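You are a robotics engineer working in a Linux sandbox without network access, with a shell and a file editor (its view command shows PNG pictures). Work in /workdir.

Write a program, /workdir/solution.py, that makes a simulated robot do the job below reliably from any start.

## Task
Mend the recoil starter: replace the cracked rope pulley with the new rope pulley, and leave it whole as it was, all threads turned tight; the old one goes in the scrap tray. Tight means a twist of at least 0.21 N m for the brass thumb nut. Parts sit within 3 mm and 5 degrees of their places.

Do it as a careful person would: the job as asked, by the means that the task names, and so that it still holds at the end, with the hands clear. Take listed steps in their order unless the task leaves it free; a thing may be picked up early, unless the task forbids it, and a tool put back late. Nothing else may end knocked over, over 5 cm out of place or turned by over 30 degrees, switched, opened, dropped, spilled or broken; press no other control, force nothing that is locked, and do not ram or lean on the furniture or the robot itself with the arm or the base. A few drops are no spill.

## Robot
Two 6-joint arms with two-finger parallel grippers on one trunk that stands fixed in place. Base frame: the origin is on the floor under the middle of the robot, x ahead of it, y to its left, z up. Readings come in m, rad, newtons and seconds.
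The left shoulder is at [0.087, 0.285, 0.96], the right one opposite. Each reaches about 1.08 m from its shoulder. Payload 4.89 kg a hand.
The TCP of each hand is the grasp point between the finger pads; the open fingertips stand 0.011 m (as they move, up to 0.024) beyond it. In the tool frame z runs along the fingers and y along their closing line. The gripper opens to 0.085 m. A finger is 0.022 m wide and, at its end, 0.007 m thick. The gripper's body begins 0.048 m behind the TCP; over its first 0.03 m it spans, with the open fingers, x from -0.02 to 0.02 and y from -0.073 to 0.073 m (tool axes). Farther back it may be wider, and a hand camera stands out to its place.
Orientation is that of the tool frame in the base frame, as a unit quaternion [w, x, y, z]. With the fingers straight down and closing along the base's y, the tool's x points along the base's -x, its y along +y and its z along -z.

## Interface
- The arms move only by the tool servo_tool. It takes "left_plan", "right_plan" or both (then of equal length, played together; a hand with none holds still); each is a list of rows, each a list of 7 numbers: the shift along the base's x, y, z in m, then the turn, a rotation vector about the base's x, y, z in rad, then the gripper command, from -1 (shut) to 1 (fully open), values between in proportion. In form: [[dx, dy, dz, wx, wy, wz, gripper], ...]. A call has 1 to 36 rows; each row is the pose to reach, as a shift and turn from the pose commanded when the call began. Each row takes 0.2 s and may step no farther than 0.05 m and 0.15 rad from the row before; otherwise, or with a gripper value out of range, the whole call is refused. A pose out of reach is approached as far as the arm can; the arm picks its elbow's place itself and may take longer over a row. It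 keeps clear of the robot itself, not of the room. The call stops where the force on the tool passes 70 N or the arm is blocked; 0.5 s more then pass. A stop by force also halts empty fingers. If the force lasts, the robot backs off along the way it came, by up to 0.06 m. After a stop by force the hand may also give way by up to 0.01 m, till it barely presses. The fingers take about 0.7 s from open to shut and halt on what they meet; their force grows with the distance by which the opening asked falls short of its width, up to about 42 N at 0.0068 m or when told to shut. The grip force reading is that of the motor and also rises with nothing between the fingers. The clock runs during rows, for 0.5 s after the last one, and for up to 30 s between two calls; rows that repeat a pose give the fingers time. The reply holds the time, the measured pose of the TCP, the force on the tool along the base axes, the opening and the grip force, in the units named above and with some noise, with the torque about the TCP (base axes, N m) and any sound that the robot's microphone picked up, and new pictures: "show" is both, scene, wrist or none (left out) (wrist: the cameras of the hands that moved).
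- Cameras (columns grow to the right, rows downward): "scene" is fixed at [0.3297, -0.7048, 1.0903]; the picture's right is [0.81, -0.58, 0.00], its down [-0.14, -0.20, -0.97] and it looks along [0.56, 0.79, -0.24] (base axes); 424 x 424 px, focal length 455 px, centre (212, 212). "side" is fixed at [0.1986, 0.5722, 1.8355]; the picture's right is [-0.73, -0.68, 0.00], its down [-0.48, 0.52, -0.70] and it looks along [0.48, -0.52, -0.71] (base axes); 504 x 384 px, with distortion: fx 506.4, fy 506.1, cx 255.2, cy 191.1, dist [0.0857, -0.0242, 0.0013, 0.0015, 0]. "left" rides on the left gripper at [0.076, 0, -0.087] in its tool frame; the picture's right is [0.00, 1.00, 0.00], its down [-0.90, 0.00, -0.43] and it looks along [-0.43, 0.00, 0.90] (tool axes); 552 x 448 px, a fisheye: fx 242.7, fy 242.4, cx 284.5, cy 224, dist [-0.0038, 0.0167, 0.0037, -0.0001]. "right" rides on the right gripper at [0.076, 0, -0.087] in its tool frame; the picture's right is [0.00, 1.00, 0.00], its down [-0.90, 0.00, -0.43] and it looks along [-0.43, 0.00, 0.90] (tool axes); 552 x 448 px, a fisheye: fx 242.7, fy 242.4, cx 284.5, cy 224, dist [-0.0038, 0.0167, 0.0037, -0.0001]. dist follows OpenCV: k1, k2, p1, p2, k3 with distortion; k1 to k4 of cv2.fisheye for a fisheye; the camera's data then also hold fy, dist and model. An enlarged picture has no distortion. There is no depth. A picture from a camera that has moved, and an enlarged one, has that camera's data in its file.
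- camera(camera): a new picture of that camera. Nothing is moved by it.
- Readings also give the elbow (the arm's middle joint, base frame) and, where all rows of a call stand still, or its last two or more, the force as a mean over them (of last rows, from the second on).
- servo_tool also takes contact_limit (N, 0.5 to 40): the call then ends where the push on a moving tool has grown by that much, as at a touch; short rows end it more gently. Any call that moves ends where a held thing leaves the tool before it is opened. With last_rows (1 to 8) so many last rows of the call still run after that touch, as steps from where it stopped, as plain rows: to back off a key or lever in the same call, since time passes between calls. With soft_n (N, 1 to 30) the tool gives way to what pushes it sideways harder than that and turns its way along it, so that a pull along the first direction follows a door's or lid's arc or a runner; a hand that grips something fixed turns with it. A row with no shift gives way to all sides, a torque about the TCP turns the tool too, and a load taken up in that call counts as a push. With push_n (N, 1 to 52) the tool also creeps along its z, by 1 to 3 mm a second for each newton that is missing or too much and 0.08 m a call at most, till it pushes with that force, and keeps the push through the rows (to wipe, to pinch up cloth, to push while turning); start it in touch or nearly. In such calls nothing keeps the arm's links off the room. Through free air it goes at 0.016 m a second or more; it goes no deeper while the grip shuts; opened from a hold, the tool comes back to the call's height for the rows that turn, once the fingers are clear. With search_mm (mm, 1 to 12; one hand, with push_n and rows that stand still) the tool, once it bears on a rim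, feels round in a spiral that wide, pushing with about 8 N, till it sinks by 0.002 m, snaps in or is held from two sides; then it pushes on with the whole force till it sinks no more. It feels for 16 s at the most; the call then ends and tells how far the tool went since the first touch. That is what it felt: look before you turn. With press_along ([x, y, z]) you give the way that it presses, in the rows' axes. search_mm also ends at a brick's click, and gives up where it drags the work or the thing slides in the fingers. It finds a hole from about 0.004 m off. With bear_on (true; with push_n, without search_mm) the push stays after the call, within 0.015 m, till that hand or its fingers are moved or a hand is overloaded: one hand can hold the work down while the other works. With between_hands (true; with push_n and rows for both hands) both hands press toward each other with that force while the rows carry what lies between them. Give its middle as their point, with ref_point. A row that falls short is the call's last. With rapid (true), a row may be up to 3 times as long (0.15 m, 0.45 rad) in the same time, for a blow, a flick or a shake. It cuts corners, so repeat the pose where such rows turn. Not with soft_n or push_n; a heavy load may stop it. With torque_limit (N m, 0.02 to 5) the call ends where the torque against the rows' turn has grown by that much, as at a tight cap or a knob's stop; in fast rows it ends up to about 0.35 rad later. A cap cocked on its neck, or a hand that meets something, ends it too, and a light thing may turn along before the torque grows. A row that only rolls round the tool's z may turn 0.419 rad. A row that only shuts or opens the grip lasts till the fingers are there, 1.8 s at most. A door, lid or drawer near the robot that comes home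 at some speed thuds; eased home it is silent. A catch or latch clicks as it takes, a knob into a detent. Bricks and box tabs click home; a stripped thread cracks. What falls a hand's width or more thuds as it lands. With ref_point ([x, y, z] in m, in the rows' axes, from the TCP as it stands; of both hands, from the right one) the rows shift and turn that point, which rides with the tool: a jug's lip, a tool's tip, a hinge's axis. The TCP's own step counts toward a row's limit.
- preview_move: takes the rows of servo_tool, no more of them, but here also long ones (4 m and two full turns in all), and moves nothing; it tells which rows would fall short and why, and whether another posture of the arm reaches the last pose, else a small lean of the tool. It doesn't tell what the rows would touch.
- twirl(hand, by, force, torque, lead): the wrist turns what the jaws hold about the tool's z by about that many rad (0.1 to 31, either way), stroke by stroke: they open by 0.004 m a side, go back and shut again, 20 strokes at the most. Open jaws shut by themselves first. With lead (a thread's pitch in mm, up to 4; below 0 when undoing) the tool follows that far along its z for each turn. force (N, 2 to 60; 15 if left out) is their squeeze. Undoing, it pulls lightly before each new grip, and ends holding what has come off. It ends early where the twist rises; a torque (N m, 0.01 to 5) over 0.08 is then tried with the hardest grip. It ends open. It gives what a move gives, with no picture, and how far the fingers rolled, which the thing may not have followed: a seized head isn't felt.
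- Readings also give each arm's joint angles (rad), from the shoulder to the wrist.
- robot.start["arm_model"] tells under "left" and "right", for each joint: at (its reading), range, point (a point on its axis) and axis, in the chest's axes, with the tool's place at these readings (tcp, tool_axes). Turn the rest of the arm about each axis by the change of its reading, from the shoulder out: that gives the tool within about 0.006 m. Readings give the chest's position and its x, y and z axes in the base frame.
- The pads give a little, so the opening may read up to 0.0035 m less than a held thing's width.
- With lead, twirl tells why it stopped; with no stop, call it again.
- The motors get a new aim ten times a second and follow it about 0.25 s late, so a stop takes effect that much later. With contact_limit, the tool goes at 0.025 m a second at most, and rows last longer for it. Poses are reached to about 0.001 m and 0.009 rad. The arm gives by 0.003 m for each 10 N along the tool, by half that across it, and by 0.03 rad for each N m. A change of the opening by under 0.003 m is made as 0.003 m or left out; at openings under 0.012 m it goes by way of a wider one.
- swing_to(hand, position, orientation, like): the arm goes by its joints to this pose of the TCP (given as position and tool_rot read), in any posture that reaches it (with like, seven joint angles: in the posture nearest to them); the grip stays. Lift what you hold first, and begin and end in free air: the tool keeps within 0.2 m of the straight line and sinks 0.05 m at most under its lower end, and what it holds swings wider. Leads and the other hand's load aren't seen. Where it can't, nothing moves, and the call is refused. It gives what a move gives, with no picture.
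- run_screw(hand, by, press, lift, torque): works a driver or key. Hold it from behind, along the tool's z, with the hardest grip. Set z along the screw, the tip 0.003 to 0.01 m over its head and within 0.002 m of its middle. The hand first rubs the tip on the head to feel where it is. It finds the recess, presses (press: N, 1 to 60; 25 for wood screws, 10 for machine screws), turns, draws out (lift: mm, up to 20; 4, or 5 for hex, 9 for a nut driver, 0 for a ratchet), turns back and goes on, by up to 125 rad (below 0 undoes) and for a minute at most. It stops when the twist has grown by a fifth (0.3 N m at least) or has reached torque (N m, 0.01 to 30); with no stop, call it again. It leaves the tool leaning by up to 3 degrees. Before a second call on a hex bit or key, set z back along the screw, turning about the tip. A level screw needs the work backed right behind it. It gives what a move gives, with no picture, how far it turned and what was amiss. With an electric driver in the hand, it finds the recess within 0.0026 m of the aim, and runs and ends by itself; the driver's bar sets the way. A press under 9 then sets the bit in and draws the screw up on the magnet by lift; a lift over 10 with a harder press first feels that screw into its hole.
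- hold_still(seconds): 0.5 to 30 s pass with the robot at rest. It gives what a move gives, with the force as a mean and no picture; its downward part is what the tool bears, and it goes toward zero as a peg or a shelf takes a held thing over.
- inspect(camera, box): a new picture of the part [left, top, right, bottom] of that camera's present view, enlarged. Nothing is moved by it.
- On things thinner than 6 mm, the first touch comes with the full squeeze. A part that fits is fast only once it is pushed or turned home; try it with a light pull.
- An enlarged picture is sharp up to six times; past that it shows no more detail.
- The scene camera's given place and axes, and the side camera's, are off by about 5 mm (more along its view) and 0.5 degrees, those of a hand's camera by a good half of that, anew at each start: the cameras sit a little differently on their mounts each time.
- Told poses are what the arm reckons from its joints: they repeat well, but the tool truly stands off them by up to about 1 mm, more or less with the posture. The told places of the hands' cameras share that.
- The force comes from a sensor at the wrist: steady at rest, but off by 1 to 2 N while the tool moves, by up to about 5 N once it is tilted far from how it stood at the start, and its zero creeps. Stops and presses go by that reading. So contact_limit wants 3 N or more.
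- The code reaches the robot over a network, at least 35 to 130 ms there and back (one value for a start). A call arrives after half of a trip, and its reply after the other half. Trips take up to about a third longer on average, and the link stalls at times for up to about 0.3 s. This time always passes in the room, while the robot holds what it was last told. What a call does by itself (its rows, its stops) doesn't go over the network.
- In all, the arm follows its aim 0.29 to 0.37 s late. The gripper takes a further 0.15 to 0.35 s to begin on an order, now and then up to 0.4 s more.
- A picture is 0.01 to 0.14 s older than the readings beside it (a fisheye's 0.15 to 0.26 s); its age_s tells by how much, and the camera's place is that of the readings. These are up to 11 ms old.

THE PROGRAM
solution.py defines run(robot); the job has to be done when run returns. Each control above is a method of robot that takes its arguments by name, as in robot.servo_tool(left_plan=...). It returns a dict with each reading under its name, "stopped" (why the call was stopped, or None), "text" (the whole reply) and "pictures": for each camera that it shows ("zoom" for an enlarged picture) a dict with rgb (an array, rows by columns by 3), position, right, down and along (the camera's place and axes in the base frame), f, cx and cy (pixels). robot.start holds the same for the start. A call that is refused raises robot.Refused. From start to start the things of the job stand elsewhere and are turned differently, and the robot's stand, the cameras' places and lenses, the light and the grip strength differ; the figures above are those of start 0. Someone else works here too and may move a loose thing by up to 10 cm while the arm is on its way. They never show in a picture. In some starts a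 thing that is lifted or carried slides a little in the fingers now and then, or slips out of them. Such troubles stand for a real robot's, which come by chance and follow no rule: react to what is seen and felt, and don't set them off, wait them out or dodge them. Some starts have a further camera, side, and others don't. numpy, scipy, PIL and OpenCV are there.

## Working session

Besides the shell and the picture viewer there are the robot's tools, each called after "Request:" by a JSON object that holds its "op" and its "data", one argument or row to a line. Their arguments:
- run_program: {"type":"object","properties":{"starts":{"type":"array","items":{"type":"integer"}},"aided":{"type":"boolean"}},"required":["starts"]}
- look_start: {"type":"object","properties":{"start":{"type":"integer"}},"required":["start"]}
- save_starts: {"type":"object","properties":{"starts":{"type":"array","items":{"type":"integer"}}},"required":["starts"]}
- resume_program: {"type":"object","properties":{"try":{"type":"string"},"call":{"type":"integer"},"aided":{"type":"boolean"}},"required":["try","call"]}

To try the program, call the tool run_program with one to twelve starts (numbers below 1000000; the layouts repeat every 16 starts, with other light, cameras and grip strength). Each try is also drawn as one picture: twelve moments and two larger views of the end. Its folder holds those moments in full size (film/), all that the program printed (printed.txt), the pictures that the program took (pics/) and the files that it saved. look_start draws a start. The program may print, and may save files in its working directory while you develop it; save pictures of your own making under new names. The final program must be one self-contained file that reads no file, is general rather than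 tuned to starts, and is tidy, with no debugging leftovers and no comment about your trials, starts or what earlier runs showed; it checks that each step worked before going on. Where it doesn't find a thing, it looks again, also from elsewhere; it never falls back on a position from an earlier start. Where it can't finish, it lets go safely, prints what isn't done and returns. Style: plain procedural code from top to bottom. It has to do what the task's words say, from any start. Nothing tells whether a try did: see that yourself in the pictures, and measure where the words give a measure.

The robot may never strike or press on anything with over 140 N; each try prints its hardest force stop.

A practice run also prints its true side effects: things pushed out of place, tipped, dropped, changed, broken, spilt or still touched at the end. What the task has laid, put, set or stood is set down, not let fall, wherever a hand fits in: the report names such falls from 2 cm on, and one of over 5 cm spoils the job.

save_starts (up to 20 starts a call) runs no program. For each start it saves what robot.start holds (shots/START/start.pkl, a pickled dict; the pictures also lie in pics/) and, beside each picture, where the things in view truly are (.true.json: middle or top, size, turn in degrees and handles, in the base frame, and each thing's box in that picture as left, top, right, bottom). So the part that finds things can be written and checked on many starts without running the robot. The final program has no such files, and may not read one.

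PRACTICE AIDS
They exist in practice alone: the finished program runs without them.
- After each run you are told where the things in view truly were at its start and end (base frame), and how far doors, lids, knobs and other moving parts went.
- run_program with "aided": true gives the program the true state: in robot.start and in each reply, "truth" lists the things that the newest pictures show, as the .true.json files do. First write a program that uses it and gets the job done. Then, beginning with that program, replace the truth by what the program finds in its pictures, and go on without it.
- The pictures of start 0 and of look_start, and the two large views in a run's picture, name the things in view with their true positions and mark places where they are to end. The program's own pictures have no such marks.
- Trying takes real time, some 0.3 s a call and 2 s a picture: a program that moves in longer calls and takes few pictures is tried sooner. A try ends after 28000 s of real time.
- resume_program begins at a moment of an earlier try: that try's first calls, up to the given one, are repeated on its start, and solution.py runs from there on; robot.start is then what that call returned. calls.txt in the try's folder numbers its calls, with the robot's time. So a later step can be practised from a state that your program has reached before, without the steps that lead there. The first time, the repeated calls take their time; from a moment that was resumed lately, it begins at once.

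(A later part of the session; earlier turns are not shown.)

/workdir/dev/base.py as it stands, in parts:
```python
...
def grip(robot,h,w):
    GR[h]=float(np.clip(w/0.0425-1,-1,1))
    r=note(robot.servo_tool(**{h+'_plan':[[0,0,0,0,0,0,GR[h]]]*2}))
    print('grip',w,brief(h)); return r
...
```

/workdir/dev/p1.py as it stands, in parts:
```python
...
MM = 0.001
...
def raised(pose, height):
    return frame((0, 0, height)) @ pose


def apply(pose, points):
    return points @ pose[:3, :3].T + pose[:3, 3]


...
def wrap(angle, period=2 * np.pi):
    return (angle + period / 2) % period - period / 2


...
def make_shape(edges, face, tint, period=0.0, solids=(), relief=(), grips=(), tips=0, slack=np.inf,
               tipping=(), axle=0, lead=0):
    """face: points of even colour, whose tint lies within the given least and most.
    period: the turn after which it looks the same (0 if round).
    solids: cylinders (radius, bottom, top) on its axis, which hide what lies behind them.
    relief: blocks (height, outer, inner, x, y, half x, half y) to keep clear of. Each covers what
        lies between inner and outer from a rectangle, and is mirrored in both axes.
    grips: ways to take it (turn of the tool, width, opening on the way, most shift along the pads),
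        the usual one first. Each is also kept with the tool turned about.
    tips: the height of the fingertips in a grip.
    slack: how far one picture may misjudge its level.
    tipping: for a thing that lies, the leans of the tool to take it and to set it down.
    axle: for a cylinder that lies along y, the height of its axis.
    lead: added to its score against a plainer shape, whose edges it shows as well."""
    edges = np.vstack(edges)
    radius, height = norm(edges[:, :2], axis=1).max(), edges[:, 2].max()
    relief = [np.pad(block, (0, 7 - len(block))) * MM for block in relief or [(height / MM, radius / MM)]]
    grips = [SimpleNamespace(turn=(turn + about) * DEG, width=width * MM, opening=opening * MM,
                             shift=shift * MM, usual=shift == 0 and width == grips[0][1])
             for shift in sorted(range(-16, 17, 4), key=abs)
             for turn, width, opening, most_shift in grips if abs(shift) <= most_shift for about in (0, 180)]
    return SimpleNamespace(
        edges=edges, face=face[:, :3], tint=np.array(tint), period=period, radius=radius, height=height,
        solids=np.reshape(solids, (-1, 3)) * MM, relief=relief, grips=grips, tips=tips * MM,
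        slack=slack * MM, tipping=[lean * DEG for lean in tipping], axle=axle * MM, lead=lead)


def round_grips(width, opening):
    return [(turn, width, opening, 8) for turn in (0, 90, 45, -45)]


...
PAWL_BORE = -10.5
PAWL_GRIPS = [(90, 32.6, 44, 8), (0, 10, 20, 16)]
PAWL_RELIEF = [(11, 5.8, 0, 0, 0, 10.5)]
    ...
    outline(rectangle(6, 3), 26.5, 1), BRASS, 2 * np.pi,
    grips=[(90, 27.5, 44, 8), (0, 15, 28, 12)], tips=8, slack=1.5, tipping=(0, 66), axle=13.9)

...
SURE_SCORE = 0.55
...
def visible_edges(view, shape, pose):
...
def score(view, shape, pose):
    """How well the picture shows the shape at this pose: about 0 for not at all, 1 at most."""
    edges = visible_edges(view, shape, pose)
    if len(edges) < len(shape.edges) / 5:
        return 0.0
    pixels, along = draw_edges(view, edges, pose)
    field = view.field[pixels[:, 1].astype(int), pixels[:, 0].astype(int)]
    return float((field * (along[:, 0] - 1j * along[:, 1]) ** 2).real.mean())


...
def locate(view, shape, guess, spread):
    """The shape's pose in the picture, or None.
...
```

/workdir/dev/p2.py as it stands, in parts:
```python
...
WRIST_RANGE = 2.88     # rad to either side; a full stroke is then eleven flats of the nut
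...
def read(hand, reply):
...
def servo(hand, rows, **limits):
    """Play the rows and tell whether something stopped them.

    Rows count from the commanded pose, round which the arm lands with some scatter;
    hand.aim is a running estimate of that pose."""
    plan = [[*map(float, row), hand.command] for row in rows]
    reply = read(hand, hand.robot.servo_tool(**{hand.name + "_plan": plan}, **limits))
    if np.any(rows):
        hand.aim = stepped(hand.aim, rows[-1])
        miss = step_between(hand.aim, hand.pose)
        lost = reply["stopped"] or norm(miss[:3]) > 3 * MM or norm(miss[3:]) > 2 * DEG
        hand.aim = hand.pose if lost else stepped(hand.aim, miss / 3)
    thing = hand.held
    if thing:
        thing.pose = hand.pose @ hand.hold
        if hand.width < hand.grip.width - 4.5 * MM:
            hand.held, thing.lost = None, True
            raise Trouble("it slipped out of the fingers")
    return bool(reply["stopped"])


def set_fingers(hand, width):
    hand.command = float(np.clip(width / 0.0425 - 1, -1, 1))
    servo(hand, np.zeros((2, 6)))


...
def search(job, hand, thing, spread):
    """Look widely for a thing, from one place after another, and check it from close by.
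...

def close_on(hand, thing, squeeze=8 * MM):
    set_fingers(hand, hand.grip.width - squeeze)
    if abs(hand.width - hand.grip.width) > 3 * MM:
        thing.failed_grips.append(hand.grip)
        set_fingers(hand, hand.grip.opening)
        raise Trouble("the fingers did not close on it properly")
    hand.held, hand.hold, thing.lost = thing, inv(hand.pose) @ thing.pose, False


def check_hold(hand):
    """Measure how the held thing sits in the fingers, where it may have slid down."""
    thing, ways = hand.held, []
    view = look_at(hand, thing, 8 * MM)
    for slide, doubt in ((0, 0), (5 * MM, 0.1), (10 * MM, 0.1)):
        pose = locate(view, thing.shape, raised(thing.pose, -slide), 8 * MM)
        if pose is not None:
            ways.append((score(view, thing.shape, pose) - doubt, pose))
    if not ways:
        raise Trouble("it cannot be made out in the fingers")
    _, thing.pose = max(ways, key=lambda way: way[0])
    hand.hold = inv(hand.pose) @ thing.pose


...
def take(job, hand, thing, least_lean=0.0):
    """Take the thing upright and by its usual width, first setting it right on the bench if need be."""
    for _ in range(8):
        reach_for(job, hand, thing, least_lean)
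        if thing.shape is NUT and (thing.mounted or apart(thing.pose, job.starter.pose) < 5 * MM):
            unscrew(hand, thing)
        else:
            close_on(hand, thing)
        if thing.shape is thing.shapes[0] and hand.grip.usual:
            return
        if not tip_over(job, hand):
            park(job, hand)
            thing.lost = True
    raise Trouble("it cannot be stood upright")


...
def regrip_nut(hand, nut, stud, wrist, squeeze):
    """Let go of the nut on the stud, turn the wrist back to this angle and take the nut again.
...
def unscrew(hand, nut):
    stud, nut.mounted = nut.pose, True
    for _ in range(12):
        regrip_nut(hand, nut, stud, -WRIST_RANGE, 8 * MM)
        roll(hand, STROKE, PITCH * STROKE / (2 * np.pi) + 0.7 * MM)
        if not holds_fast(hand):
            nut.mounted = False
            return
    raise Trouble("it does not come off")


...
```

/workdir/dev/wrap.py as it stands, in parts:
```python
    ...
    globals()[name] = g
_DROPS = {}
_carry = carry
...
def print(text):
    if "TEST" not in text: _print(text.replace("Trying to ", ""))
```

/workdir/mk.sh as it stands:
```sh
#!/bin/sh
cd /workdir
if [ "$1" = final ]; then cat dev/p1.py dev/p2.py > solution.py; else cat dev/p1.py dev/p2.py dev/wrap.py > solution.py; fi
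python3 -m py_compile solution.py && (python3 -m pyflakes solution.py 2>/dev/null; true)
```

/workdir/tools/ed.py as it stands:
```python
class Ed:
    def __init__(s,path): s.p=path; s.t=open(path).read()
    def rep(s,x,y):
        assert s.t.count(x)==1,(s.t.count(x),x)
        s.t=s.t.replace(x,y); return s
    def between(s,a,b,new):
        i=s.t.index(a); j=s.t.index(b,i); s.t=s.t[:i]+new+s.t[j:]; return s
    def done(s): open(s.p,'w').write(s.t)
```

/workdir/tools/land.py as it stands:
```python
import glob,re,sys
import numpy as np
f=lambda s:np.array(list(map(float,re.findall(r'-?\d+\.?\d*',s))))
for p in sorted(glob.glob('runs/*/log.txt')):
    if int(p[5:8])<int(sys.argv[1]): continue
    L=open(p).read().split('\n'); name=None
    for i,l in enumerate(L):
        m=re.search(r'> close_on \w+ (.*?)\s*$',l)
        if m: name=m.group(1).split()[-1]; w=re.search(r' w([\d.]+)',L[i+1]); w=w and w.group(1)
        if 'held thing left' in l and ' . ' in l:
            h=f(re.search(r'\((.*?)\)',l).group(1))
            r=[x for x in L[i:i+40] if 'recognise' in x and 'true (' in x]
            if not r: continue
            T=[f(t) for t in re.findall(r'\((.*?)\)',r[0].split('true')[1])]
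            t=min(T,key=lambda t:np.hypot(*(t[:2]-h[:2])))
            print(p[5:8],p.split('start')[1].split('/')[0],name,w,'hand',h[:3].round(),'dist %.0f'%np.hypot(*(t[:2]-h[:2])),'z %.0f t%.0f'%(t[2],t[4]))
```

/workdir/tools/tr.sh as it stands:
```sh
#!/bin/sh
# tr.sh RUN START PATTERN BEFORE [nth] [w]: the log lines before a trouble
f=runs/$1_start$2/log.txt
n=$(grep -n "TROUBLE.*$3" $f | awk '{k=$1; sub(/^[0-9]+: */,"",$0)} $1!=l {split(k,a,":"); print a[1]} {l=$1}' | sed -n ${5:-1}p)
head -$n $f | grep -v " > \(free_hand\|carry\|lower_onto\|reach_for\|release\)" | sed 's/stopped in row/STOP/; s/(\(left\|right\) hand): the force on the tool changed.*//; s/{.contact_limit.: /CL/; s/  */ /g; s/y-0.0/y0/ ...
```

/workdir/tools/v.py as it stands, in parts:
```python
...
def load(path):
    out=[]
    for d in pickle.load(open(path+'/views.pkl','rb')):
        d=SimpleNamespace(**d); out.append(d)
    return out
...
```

View /tmp/v.png

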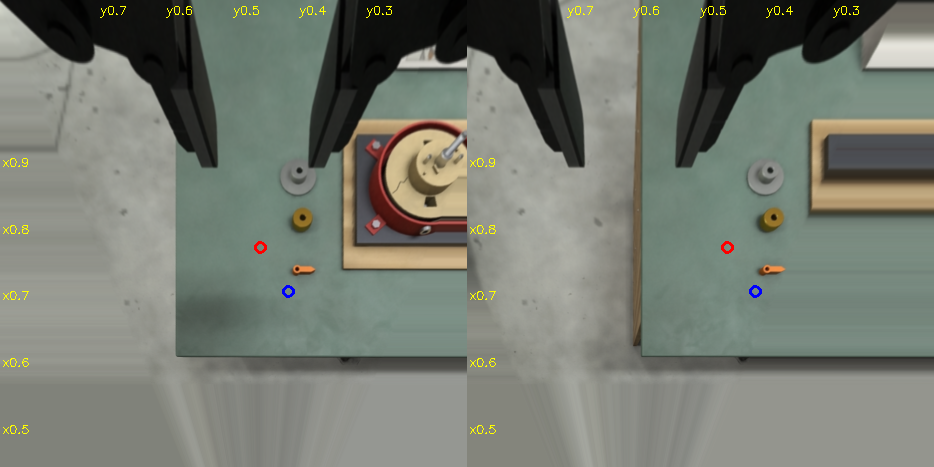

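```bash
cd /workdir && export OMP_NUM_THREADS=1 && cat > /tmp/t.py <<'E'
import glob,re,collections,pickle
import numpy as np
W=collections.defaultdict(collections.Counter)
for p in sorted(glob.glob('runs/*/log.txt')):
    if int(p[5:8])<29: continue
    L=open(p).read().split('\n')
    for i,l in enumerate(L):
        m=re.search(r'> close_on \w+ (.*?)\s*$',l)
        w=m and re.search(r' w([\d.]+)',L[i+1])
        if w and 'pawl' in l: W['pawl'][round(float(w.group(1))*2)/2]+=1
print(sorted(W['pawl'].items()))
good=[];bad=[]
for p in sorted(glob.glob('runs/*/views.pkl')):
    if int(p[5:8])<33: continue
    for d in pickle.load(open(p,'rb')):
        if d['pose'] is None or not d['truth']: continue
        e=d['camera'][:3,3]-d['pose'][:3,3]; c=e@d['pose'][:3,2]/np.linalg.norm(e)
        err=np.linalg.norm(np.array(d['truth']['centre'][:2])-d['pose'][:2,3])
        (good if err<0.025 else bad).append((round(c,2),d['shape'][:6]+d['shape'][-4:],p[5:8]+'/'+p.split('start')[1][:2],d['n'],round(err*1000)))
print(len(good),'good, lowest',*sorted(good)[:14]); print(len(bad),'bad',[b[0] for b in sorted(bad)])
E
python3 /tmp/t.py | sed 's/np.float64//g'
```

```text
[(8.0, 1), (10.5, 1), (11.0, 5), (11.5, 12), (21.0, 1), (22.0, 1), (24.5, 2), (25.0, 2), (25.5, 2), (32.5, 89), (33.0, 237)]
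4990 good, lowest ((0.02), 'PAWL_UDOWN', '035/34', 283, 10) ((0.51), 'NUT_ONSIDE', '035/38', 205, 14) ((0.52), 'NUT_ONSIDE', '035/38', 179, 3) ((0.54), 'NUT_ONSIDE', '035/38', 174, 9) ((0.54), 'PAWL_OSIDE', '035/38', 641, 1) ((0.55), 'NUT_ONSIDE', '033/31', 127, 9) ((0.59), 'PAWL_OSIDE', '035/38', 636, 2) ((0.6), 'PLATELATE', '035/36', 547, 5) ((0.61), 'NUT_ONSIDE', '033/23', 169, 13) ((0.61), 'NUT_ONSIDE', '035/38', 168, 10) ((0.63), 'NUT_UPDOWN', '033/24', 444, 2) ((0.63), 'NUT_UPDOWN', '035/38', 150, 1) ((0.63), 'NUT_UPDOWN', '035/38', 155, 1) ((0.64), 'NUT_UPDOWN', '033/23', 130, 1)
38 bad [(0.02), (0.02), (0.02), (0.03), (0.03), (0.03), (0.04), (0.05), (0.06), (0.07), (0.23), (0.36), (0.45), (0.7), (0.84), (0.85), (0.89), (0.89), (0.89), (0.89), (0.9), (0.92), (0.92), (0.93), (0.93), (0.94), (0.94), (0.94), (0.94), (0.94), (0.94), (0.95), (0.95), (0.95), (0.95), (0.99), (0.99), (1.0)]
```

```bash
cd /workdir && cat > /tmp/e.py <<'E'
import sys; sys.path[:0]=['tools']
from ed import Ed
e=Ed('dev/p1.py')
e.rep('''    """How well the picture shows the shape at this pose: about 0 for not at all, 1 at most."""
    edges = visible_edges(view, shape, pose)
    if len(edges) < len(shape.edges) / 5:
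''','''    """How well the picture shows the shape at this pose: about 0 for not at all, 1 at most.
    A shape seen edge-on does not count, as any straight line would match it."""
    edges, eye = visible_edges(view, shape, pose), apply(inv(pose), view.camera[:3, 3])
    if len(edges) < len(shape.edges) / 5 or eye[2] < 0.3 * norm(eye):
''')
e.rep('''    grips: ways to take it (turn of the tool, width, opening on the way, most shift along the pads),
        the usual one first. Each is also kept with the tool turned about.
''','''    grips: ways to take it (turn of the tool, width, opening on the way, squeeze, most shift along
        the pads), the usual one first. Each is also kept with the tool turned about.
''')
e.rep('''                             shift=shift * MM, usual=shift == 0 and width == grips[0][1])
             for shift in sorted(range(-16, 17, 4), key=abs)
             for turn, width, opening, most_shift in grips if abs(shift) <= most_shift for about in (0, 180)]
''','''                             squeeze=squeeze * MM, shift=shift * MM,
                             usual=shift == 0 and width == grips[0][1])
             for shift in sorted(range(-16, 17, 4), key=abs)
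             for turn, width, opening, squeeze, most_shift in grips if abs(shift) <= most_shift
             for about in (0, 180)]
''')
e.rep('''    return [(turn, width, opening, 8) for turn in (0, 90, 45, -45)]''','''    return [(turn, width, opening, 8, 8) for turn in (0, 90, 45, -45)]''')
e.rep('''PAWL_GRIPS = [(90, 32.6, 44, 8), (0, 10, 20, 16)]''','''PAWL_GRIPS = [(90, 32.6, 44, 3.5, 8), (0, 10, 20, 8, 16)]  # end to end it is held by its point, so gently''')
e.rep('''grips=[(90, 27.5, 44, 8), (0, 15, 28, 12)], tips=8''','''grips=[(90, 27.5, 44, 8, 8), (0, 15, 28, 8, 12)], tips=8''')
e.done()
e=Ed('dev/p2.py')
e.rep('''        if hand.width < hand.grip.width - 4.5 * MM:''','''        if hand.width < hand.grip.width - 0.56 * hand.grip.squeeze:''')
e.rep('''def close_on(hand, thing, squeeze=8 * MM):
    set_fingers(hand, hand.grip.width - squeeze)
    if abs(hand.width - hand.grip.width) > 3 * MM:''','''def close_on(hand, thing, squeeze):
    set_fingers(hand, hand.grip.width - squeeze)
    if abs(hand.width - hand.grip.width) > 0.38 * hand.grip.squeeze:''')
e.rep('''            close_on(hand, thing)
''','''            close_on(hand, thing, hand.grip.squeeze)
''')
e.rep('''        regrip_nut(hand, nut, stud, -WRIST_RANGE, 8 * MM)''','''        regrip_nut(hand, nut, stud, -WRIST_RANGE, hand.grip.squeeze)''')
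e.done()
E
python3 /tmp/e.py && ./mk.sh; awk 'length>110{print FILENAME": "FNR": "length}' dev/p1.py dev/p2.py; grep -n "close_on(" dev/p2.py
```

```text
450:def close_on(hand, thing, squeeze):
568:            close_on(hand, thing, hand.grip.squeeze)
651:    close_on(hand, nut, squeeze)
```

Request:
{"op": "run_program", "data": {
  "starts": [56],
  "aided": true
}}

```text
start 56: the program ran to its end; ended at 722 s after 412 calls; force stops 0; side effects: none; picture: runs/053_start56/film.png
truly, at the start (base frame, m): new rope pulley middle [0.784, -0.172, 0.766], turned 136.0 degrees; pawl middle [0.864, 0.226, 0.802], turned 28.0 degrees; pawl middle [0.846, 0.254, 0.802], turned -152.0 degrees; friction plate middle [0.855, 0.24, 0.816], turned -90.0 degrees; brass thumb nut middle [0.855, 0.24, 0.83], turned -90.0 degrees; cracked rope pulley middle [0.855, 0.24, 0.786], turned -90.0 degrees; scrap top [0.779, 0.031, 0.75], turned -147.0 degrees; scrap tray middle [0.779, 0.031, 0.759], turned -147.0 degrees; starter board middle [0.855, 0.04, 0.743], turned -90.0 degrees
truly, at the end (base frame, m): new rope pulley middle [0.855, 0.239, 0.786], turned 90.0 degrees; pawl middle [0.864, 0.225, 0.802], turned 29.0 degrees; pawl middle [0.845, 0.253, 0.802], turned -152.0 degrees; friction plate middle [0.855, 0.239, 0.816], turned -84.0 degrees; brass thumb nut middle [0.854, 0.239, 0.83], turned 36.0 degrees; cracked rope pulley middle [0.781, 0.03, 0.77], turned -90.0 degrees; scrap top [0.779, 0.03, 0.75], turned -147.0 degrees
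The thumb nut is tightened to 0.35 N m.
The starter is mended.
```

```bash
cd /workdir && grep -A1 "close_on left .* pawl" runs/053_start56/log.txt | grep " \. " | sed 's/  */ /g' | cut -c1-110; grep "locate PAWL guess" runs/053_start56/log.txt | sed 's/  */ /g' | cut -c1-150 | head -24; python3 tools/land.py 53
```

```text
152 273.8 . l (845.4 253.3 822.4 y-61.8 t0.1) w32.8 F [0.2, -0.5, 0.9] Tz 0.02 j-1.04 
173 307.1 . l (864.1 224.7 823.0 y117.8 t0.2) w32.8 F [-0.1, -0.5, 3.4] Tz 0.02 j2.13 
275 490.8 . l (715.8 479.2 765.5 y-7.3 t0.1) w32.8 F [0.2, -0.8, 0.9] Tz 0.0 j-0.42 
299 528.2 . l (778.4 460.9 765.6 y-1.1 t0.1) w32.8 F [1.0, -0.7, 1.0] Tz 0.02 j-0.26 
146 264.5 locate PAWL guess (845.3 252.9 796.4 y-151.7 t0.0) -> (845.3 253.0 796.4 y-151.8 t0.0) s0.94 true (845 254 797 y-152 t0)
150 270.6 locate PAWL guess (845.3 253.0 796.4 y-151.8 t0.0) -> (845.2 253.4 796.4 y-151.9 t0.0) s0.83 true (845 254 797 y-152 t0)
155 280.2 locate PAWL guess (742.9 396.6 763.4 y-90.2 t0.1) -> (742.8 396.7 763.4 y-90.4 t0.1) s0.76 true (743 397 764 y-90 t0)
155 280.2 locate PAWL guess (742.9 396.6 758.4 y-90.2 t0.1) -> (744.0 396.7 761.7 y-89.8 t0.1) s0.67 true (743 397 764 y-90 t0)
155 280.2 locate PAWL guess (742.9 396.6 753.4 y-90.2 t0.1) -> (744.0 396.7 761.8 y-89.8 t0.1) s0.66 true (743 397 764 y-90 t0)
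161 289.6 locate PAWL guess (742.9 396.9 739.4 y-90.4 t0.0) -> (742.9 396.8 739.4 y-90.3 t0.0) s0.88 true (743 397 740 y-90 t0)
167 297.3 locate PAWL guess (864.0 225.0 796.4 y28.3 t0.0) -> (863.8 224.8 796.4 y27.9 t0.0) s0.94 true (864 226 797 y28 t0)
171 303.2 locate PAWL guess (863.8 224.8 796.4 y27.9 t0.0) -> (863.7 225.1 796.4 y27.8 t0.0) s0.83 true (864 226 797 y28 t0)
177 316.4 locate PAWL guess (779.5 461.3 763.2 y-90.0 t0.2) -> (779.5 461.1 763.2 y-89.9 t0.2) s0.72 true (779 461 764 y-90 t0)
177 316.4 locate PAWL guess (779.5 461.3 758.2 y-90.0 t0.2) -> (780.2 461.3 761.6 y-89.6 t3.9) s0.84 true (779 461 764 y-90 t0)
177 316.4 locate PAWL guess (779.5 461.3 753.2 y-90.0 t0.2) -> (780.2 461.3 761.6 y-89.6 t3.9) s0.84 true (779 461 764 y-90 t0)
183 325.6 locate PAWL guess (779.4 461.0 739.4 y-90.2 t0.0) -> (778.0 461.1 739.4 y-90.7 t0.0) s0.90 true (778 461 740 y-91 t0)
262 463.1 locate PAWL guess (742.9 396.8 739.4 y-90.3 t0.0) -> None s0.00 true (778 461 740 y-91 t0)
269 480.8 locate PAWL guess (715.8 479.3 739.4 y-97.4 t0.0) -> (715.6 479.2 739.4 y-97.5 t0.0) s0.90 true (715 480 740 y-97 t0)
273 487.5 locate PAWL guess (715.6 479.2 739.4 y-97.5 t0.0) -> (715.7 479.3 739.4 y-97.4 t0.0) s0.81 true (715 480 740 y-97 t0)
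280 497.9 locate PAWL guess (845.0 253.0 838.8 y-151.8 t0.2) -> (844.9 252.9 838.8 y-151.8 t0.2) s0.86 true (845 254 840 y-152 t0)
280 497.9 locate PAWL guess (845.0 253.0 833.8 y-151.8 t0.2) -> (845.4 251.9 837.3 y-151.7 t0.2) s0.78 true (845 254 840 y-152 t0)
280 497.9 locate PAWL guess (845.0 253.0 828.8 y-151.8 t0.2) -> (845.4 251.9 837.3 y-151.7 t0.2) s0.78 true (845 254 840 y-152 t0)
288 511.8 locate PAWL guess (845.6 253.0 796.4 y-151.7 t0.0) -> (845.6 253.0 796.4 y-151.3 t0.0) s0.93 true (845 254 797 y-152 t0)
293 519.0 locate PAWL guess (778.0 461.1 739.4 y-90.7 t0.0) -> (777.8 460.8 739.4 y-90.8 t0.0) s0.90 true (778 461 740 y-91 t0)
297 525.1 locate PAWL guess (777.8 460.8 739.4 y-90.8 t0.0) -> (777.9 461.0 739.4 y-90.8 t0.0) s0.77 true (778 461 740 y-91 t0)
305 536.7 locate PAWL guess (864.2 224.7 839.7 y28.2 t0.2) -> (864.2 224.8 839.7 y27.9 t0.2) s0.82 true (864 225 840 y28 t0)
305 536.7 locate PAWL guess (864.2 224.7 834.7 y28.2 t0.2) -> (864.0 225.4 838.6 y27.9 t0.2) s0.75 true (864 225 840 y28 t0)
305 536.7 locate PAWL guess (864.2 224.7 829.7 y28.2 t0.2) -> (864.0 225.4 838.6 y27.8 t0.2) s0.75 true (864 225 840 y28 t0)
```

```bash
cd /workdir && cat > /tmp/e.py <<'E'
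import sys; sys.path[:0]=['tools']
from ed import Ed
e=Ed('dev/p2.py')
e.rep('''    for slide, doubt in ((0, 0), (5 * MM, 0.1), (10 * MM, 0.1)):
        pose = locate(view, thing.shape, raised(thing.pose, -slide), 8 * MM)
        if pose is not None:
            ways.append((score(view, thing.shape, pose) - doubt, pose))
''','''    for slide in (0, 5 * MM, 10 * MM):
        pose = locate(view, thing.shape, raised(thing.pose, -slide), 8 * MM)
        if pose is not None:
            ways.append((score(view, thing.shape, pose), pose))
            if ways[-1][0] > SURE_SCORE:
                break
''')
e.done()
e=Ed('dev/wrap.py')
e.rep('_DROPS = {}','_DROPS = dict(nut=0.5, plate=0.4, pawl=0.8, pulley=0.3)')
e.done()
E
python3 /tmp/e.py && cp dev/p1.py dev/p1_v8.py && cp dev/p2.py dev/p2_v8.py && ./mk.sh
```

```text
(no output)
```

Request:
{"op": "run_program", "data": {
  "starts": [60,61,62,63,64,65],
  "aided": true
}}

```text
start 60: the program ran to its end; ended at 994 s after 538 calls; force stops 0; side effects: none; picture: runs/054_start60/film.png
truly, at the start (base frame, m): new rope pulley middle [0.775, -0.293, 0.766], turned 93.0 degrees; pawl middle [0.864, 0.126, 0.802], turned 28.0 degrees; friction plate middle [0.855, 0.14, 0.816], turned -90.0 degrees; brass thumb nut middle [0.855, 0.14, 0.83], turned -90.0 degrees; cracked rope pulley middle [0.855, 0.14, 0.786], turned -90.0 degrees; scrap top [0.816, -0.094, 0.75], turned -126.0 degrees; scrap tray middle [0.816, -0.094, 0.759], turned -126.0 degrees; starter board middle [0.855, -0.06, 0.743], turned -90.0 degrees
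truly, at the end (base frame, m): new rope pulley middle [0.855, 0.14, 0.786], turned 91.0 degrees; pawl middle [0.865, 0.125, 0.802], turned 29.0 degrees; pawl middle [0.846, 0.154, 0.802], turned -152.0 degrees; friction plate middle [0.855, 0.139, 0.816], turned -96.0 degrees; brass thumb nut middle [0.855, 0.14, 0.83], turned -8.0 degrees; cracked rope pulley middle [0.817, -0.096, 0.77], turned -106.0 degrees; scrap top [0.816, -0.094, 0.75], turned -126.0 degrees
The thumb nut is tightened to 0.45 N m.
The starter is mended.

start 61: the program ran to its end; ended at 917 s after 498 calls; force stops 0; side effects: none; picture: runs/054_start61/film.png
truly, at the start (base frame, m): new rope pulley middle [0.798, -0.243, 0.766], turned -92.0 degrees; pawl middle [0.864, 0.176, 0.802], turned 28.0 degrees; pawl middle [0.846, 0.204, 0.802], turned -152.0 degrees; friction plate middle [0.855, 0.19, 0.816], turned -90.0 degrees; brass thumb nut middle [0.855, 0.19, 0.83], turned -90.0 degrees; cracked rope pulley middle [0.855, 0.19, 0.786], turned -90.0 degrees; scrap top [0.866, -0.008, 0.75], turned 99.0 degrees; starter housing middle [0.855, 0.19, 0.789], turned -90.0 degrees
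truly, at the end (base frame, m): new rope pulley middle [0.855, 0.189, 0.786], turned -89.0 degrees; pawl middle [0.865, 0.175, 0.802], turned 28.0 degrees; pawl middle [0.845, 0.203, 0.802], turned -152.0 degrees; friction plate middle [0.856, 0.19, 0.816], turned -91.0 degrees; brass thumb nut middle [0.855, 0.189, 0.83], turned 34.0 degrees; cracked rope pulley middle [0.865, -0.008, 0.77], turned -99.0 degrees; scrap top [0.866, -0.008, 0.75], turned 99.0 degrees
The thumb nut is tightened to 0.34 N m.
The starter is mended.

start 62: the program ran to its end; ended at 970 s after 536 calls; force stops 0; side effects: none; picture: runs/054_start62/film.png
truly, at the start (base frame, m): new rope pulley middle [0.955, -0.165, 0.766], turned 108.0 degrees; pawl middle [0.914, 0.226, 0.802], turned 28.0 degrees; pawl middle [0.896, 0.254, 0.802], turned -152.0 degrees; friction plate middle [0.905, 0.24, 0.816], turned -90.0 degrees; brass thumb nut middle [0.905, 0.24, 0.83], turned -90.0 degrees; cracked rope pulley middle [0.905, 0.24, 0.786], turned -90.0 degrees; scrap top [0.849, 0.009, 0.75], turned -81.0 degrees; starter housing middle [0.905, 0.24, 0.789], turned -90.0 degrees
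truly, at the end (base frame, m): new rope pulley middle [0.905, 0.24, 0.786], turned 91.0 degrees; pawl middle [0.915, 0.226, 0.802], turned 29.0 degrees; pawl middle [0.896, 0.254, 0.802], turned -153.0 degrees; friction plate middle [0.906, 0.24, 0.816], turned -90.0 degrees; brass thumb nut middle [0.905, 0.24, 0.83], turned 37.0 degrees; cracked rope pulley middle [0.85, 0.009, 0.77], turned -90.0 degrees; scrap top [0.849, 0.009, 0.75], turned -81.0 degrees
find the parts: the new pulley is not where the fingers feel for it.
The thumb nut is tightened to 0.35 N m.
The starter is mended.

start 63: the program ran to its end; ended at 1587 s after 862 calls; force stops 0; side effects: none; picture: runs/054_start63/film.png
truly, at the start (base frame, m): new rope pulley middle [0.954, -0.298, 0.766], turned -72.0 degrees; pawl middle [0.914, 0.126, 0.802], turned 28.0 degrees; pawl middle [0.896, 0.154, 0.802], turned -152.0 degrees; friction plate middle [0.905, 0.14, 0.816], turned -90.0 degrees; brass thumb nut middle [0.905, 0.14, 0.83], turned -90.0 degrees; cracked rope pulley middle [0.905, 0.14, 0.786], turned -90.0 degrees; scrap top [0.969, -0.088, 0.75], turned 74.0 degrees; starter housing middle [0.905, 0.14, 0.789], turned -90.0 degrees
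truly, at the end (base frame, m): new rope pulley middle [0.905, 0.139, 0.786], turned -88.0 degrees; pawl middle [0.915, 0.125, 0.802], turned 27.0 degrees; pawl middle [0.896, 0.152, 0.802], turned -150.0 degrees; friction plate middle [0.905, 0.139, 0.816], turned -90.0 degrees; brass thumb nut middle [0.905, 0.139, 0.83], turned -29.0 degrees; cracked rope pulley middle [0.967, -0.088, 0.77], turned -106.0 degrees; scrap top [0.969, -0.089, 0.75], turned 74.0 degrees
take off the far pawl: it is no longer between the fingers.
take off the far pawl: it is no longer between the fingers.
The thumb nut is tightened to 0.40 N m.
The starter is mended.

start 64: the program ran to its end; ended at 1495 s after 783 calls; force stops 0; side effects: none; picture: runs/054_start64/film.png
truly, at the start (base frame, m): new rope pulley middle [0.928, -0.298, 0.766], turned -67.0 degrees; pawl middle [0.864, 0.126, 0.802], turned 28.0 degrees; pawl middle [0.846, 0.154, 0.802], turned -152.0 degrees; friction plate middle [0.855, 0.14, 0.816], turned -90.0 degrees; brass thumb nut middle [0.855, 0.14, 0.83], turned -90.0 degrees; cracked rope pulley middle [0.855, 0.14, 0.786], turned -90.0 degrees; scrap top [0.806, -0.07, 0.75], turned 59.0 degrees; scrap tray middle [0.806, -0.07, 0.759], turned 59.0 degrees; starter board middle [0.855, -0.06, 0.743], turned -90.0 degrees; starter housing middle [0.855, 0.14, 0.789], turned -90.0 degrees
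truly, at the end (base frame, m): new rope pulley middle [0.855, 0.14, 0.786], turned -90.0 degrees; pawl middle [0.865, 0.126, 0.802], turned 29.0 degrees; pawl middle [0.846, 0.154, 0.802], turned -151.0 degrees; friction plate middle [0.855, 0.14, 0.816], turned -88.0 degrees; brass thumb nut middle [0.855, 0.14, 0.83], turned 5.0 degrees; cracked rope pulley middle [0.808, -0.071, 0.77], turned -90.0 degrees; scrap top [0.806, -0.07, 0.75], turned 59.0 degrees
take off the far pawl: it is no longer between the fingers.
The thumb nut is tightened to 0.36 N m.
The starter is mended.

start 65: the program ran to its end; ended at 864 s after 457 calls; force stops 0; side effects: none; picture: runs/054_start65/film.png
truly, at the start (base frame, m): new rope pulley middle [0.81, -0.281, 0.766], turned 106.0 degrees; pawl middle [0.864, 0.176, 0.802], turned 28.0 degrees; pawl middle [0.846, 0.204, 0.802], turned -152.0 degrees; friction plate middle [0.855, 0.19, 0.816], turned -90.0 degrees; brass thumb nut middle [0.855, 0.19, 0.83], turned -90.0 degrees; cracked rope pulley middle [0.855, 0.19, 0.786], turned -90.0 degrees; scrap top [0.895, -0.051, 0.75], turned 89.0 degrees; scrap tray middle [0.895, -0.051, 0.759], turned 89.0 degrees; starter board middle [0.855, -0.01, 0.743], turned -90.0 degrees
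truly, at the end (base frame, m): new rope pulley middle [0.845, -0.209, 0.766], turned 109.0 degrees; pawl middle [0.865, 0.176, 0.802], turned 28.0 degrees; pawl middle [0.822, 0.257, 0.763], turned -124.0 degrees; friction plate middle [0.883, 0.363, 0.747], turned -90.0 degrees; brass thumb nut middle [0.815, 0.352, 0.747], turned -104.0 degrees; cracked rope pulley middle [0.855, 0.189, 0.786], turned -90.0 degrees; scrap top [0.895, -0.051, 0.75], turned 89.0 degrees
find the parts: the views of the new pulley disagree.
take off the near pawl: the fingers find no room round it.
take off the near pawl: the fingers find no room round it.
take off the near pawl: the fingers find no room round it.
take off the near pawl: the fingers find no room round it.
take off the near pawl: the fingers find no room round it.
take off the near pawl: the fingers find no room round it.
take off the near pawl: the fingers find no room round it.
Not done: take off the near pawl; take off the far pawl; lay the cracked pulley in the tray; fit the new pulley; fit the near pawl; fit the far pawl; fit the friction plate; fit and tighten the thumb nut
```

```bash
cd /workdir; ls; cat mk.sh; wc -l dev/p1.py dev/p2.py dev/wrap.py solution.py; tools/tr.sh 054 65 "no room" 30 | head -80
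```

```text
__pycache__
dev
mk.sh
pics
runs
shots
solution.py
start0
tmp
tools
#!/bin/sh
cd /workdir
if [ "$1" = final ]; then cat dev/p1.py dev/p2.py > solution.py; else cat dev/p1.py dev/p2.py dev/wrap.py > solution.py; fi
python3 -m py_compile solution.py && (python3 -m pyflakes solution.py 2>/dev/null; true)
   479 dev/p1.py
   901 dev/p2.py
    97 dev/wrap.py
  1477 solution.py
  2954 total
203 plan PAWL turn 90 w33 shift -8 (830.4 253.9 786.7 y-34.5 t6.9)
204 . l (835.4 258.9 846.2 y-34.8 t6.6) w43.6 F [0.2,-0.2,-0.9] j-0.60 
205 . l (834.6 258.4 831.3 y-34.8 t6.6) w43.6 F [0.3,-0.6,-0.7] j-0.60 
206 . l (831.5 254.9 801.0 y-34.8 t6.6) w43.9 F [0.0,-0.2,0.5] j-0.60 CL3.0} STOP 9 
207 . l (831.4 254.9 801.0 y-34.6 t6.7) w43.9 F [0.3,-0.3,-0.3] j-0.59 CL3.0} STOP 2 
208 . l (835.8 259.4 846.1 y-34.2 t7.1) w43.9 F [0.2,-0.4,-1.2] j-0.59 
208 plan PAWL turn 0 w10 shift -16 (814.9 245.5 789.7 y-124.7 t6.9)
209 . l (835.8 259.2 849.0 y-34.2 t7.1) w43.9 F [0.3,-0.2,-1.0] j-0.59 
210 . l (835.9 259.2 848.9 y-124.9 t7.2) w43.6 F [0.2,-0.2,-0.8] j-2.18 
211 . l (819.8 250.7 849.4 y-124.8 t7.2) w43.6 F [0.8,0.0,-1.0] j-2.16 
212 locate PAWL -> (821.2 256.0 755.8 y-124.7 t6.9) s0.94 true (822 257 756 y-124 t7)
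212 plan PAWL turn 0 w10 shift -16 (814.5 245.2 788.5 y-124.7 t6.9)
212 plan PAWL turn 0 w10 shift -16 (814.5 245.2 788.5 y-124.7 t6.9)
213 . l (819.8 250.8 849.3 y-124.8 t7.2) w19.6 F [0.7,-0.2,-0.8] j-2.16 
214 . l (818.2 249.7 833.1 y-124.4 t7.0) w19.6 F [0.7,-0.1,-0.6] j-2.15 
215 . l (815.9 246.6 805.7 y-124.4 t7.0) w19.6 F [0.1,-0.4,0.7] j-2.15 CL3.0} STOP 9 
216 . l (815.9 246.6 805.7 y-124.5 t6.9) w19.6 F [0.5,-0.1,0.2] j-2.15 CL3.0} STOP 2 
217 . l (820.0 250.5 847.5 y-124.9 t6.9) w20.0 F [0.3,-0.5,-1.3] j-2.16 
217 plan PAWL turn 90 w33 shift 4 (820.1 260.5 785.7 y-34.5 t6.9)
218 . l (819.9 250.4 847.8 y-34.2 t7.1) w19.6 F [0.1,-0.3,-1.0] j-0.58 
219 . l (825.8 265.5 844.9 y-34.6 t7.1) w19.6 F [0.2,-0.3,-0.7] j-0.61 
220 locate PAWL -> (821.5 256.3 757.2 y-124.7 t6.9) s0.93 true (822 257 756 y-124 t7)
220 plan PAWL turn 90 w33 shift 4 (820.5 260.8 787.0 y-34.5 t6.9)
220 plan PAWL turn 90 w33 shift 4 (820.5 260.8 787.0 y-34.5 t6.9)
221 . l (825.8 265.4 844.9 y-34.6 t7.1) w43.6 F [0.3,-0.2,-0.7] j-0.61 
222 . l (824.6 264.0 831.5 y-34.6 t7.1) w43.6 F [0.6,-0.2,-0.7] j-0.61 
223 . l (821.5 261.6 800.8 y-34.8 t7.2) w43.9 F [0.6,0.4,0.1] j-0.61 CL3.0} STOP 9 
224 . l (821.4 261.7 800.8 y-34.7 t7.1) w43.9 F [0.0,-0.3,0.3] j-0.61 CL3.0} STOP 2 
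225 . l (825.8 266.0 846.1 y-34.2 t6.5) w43.9 F [0.3,-0.3,-1.3] j-0.60 
225 ! TROUBLE reach_for the fingers find no room round it
```

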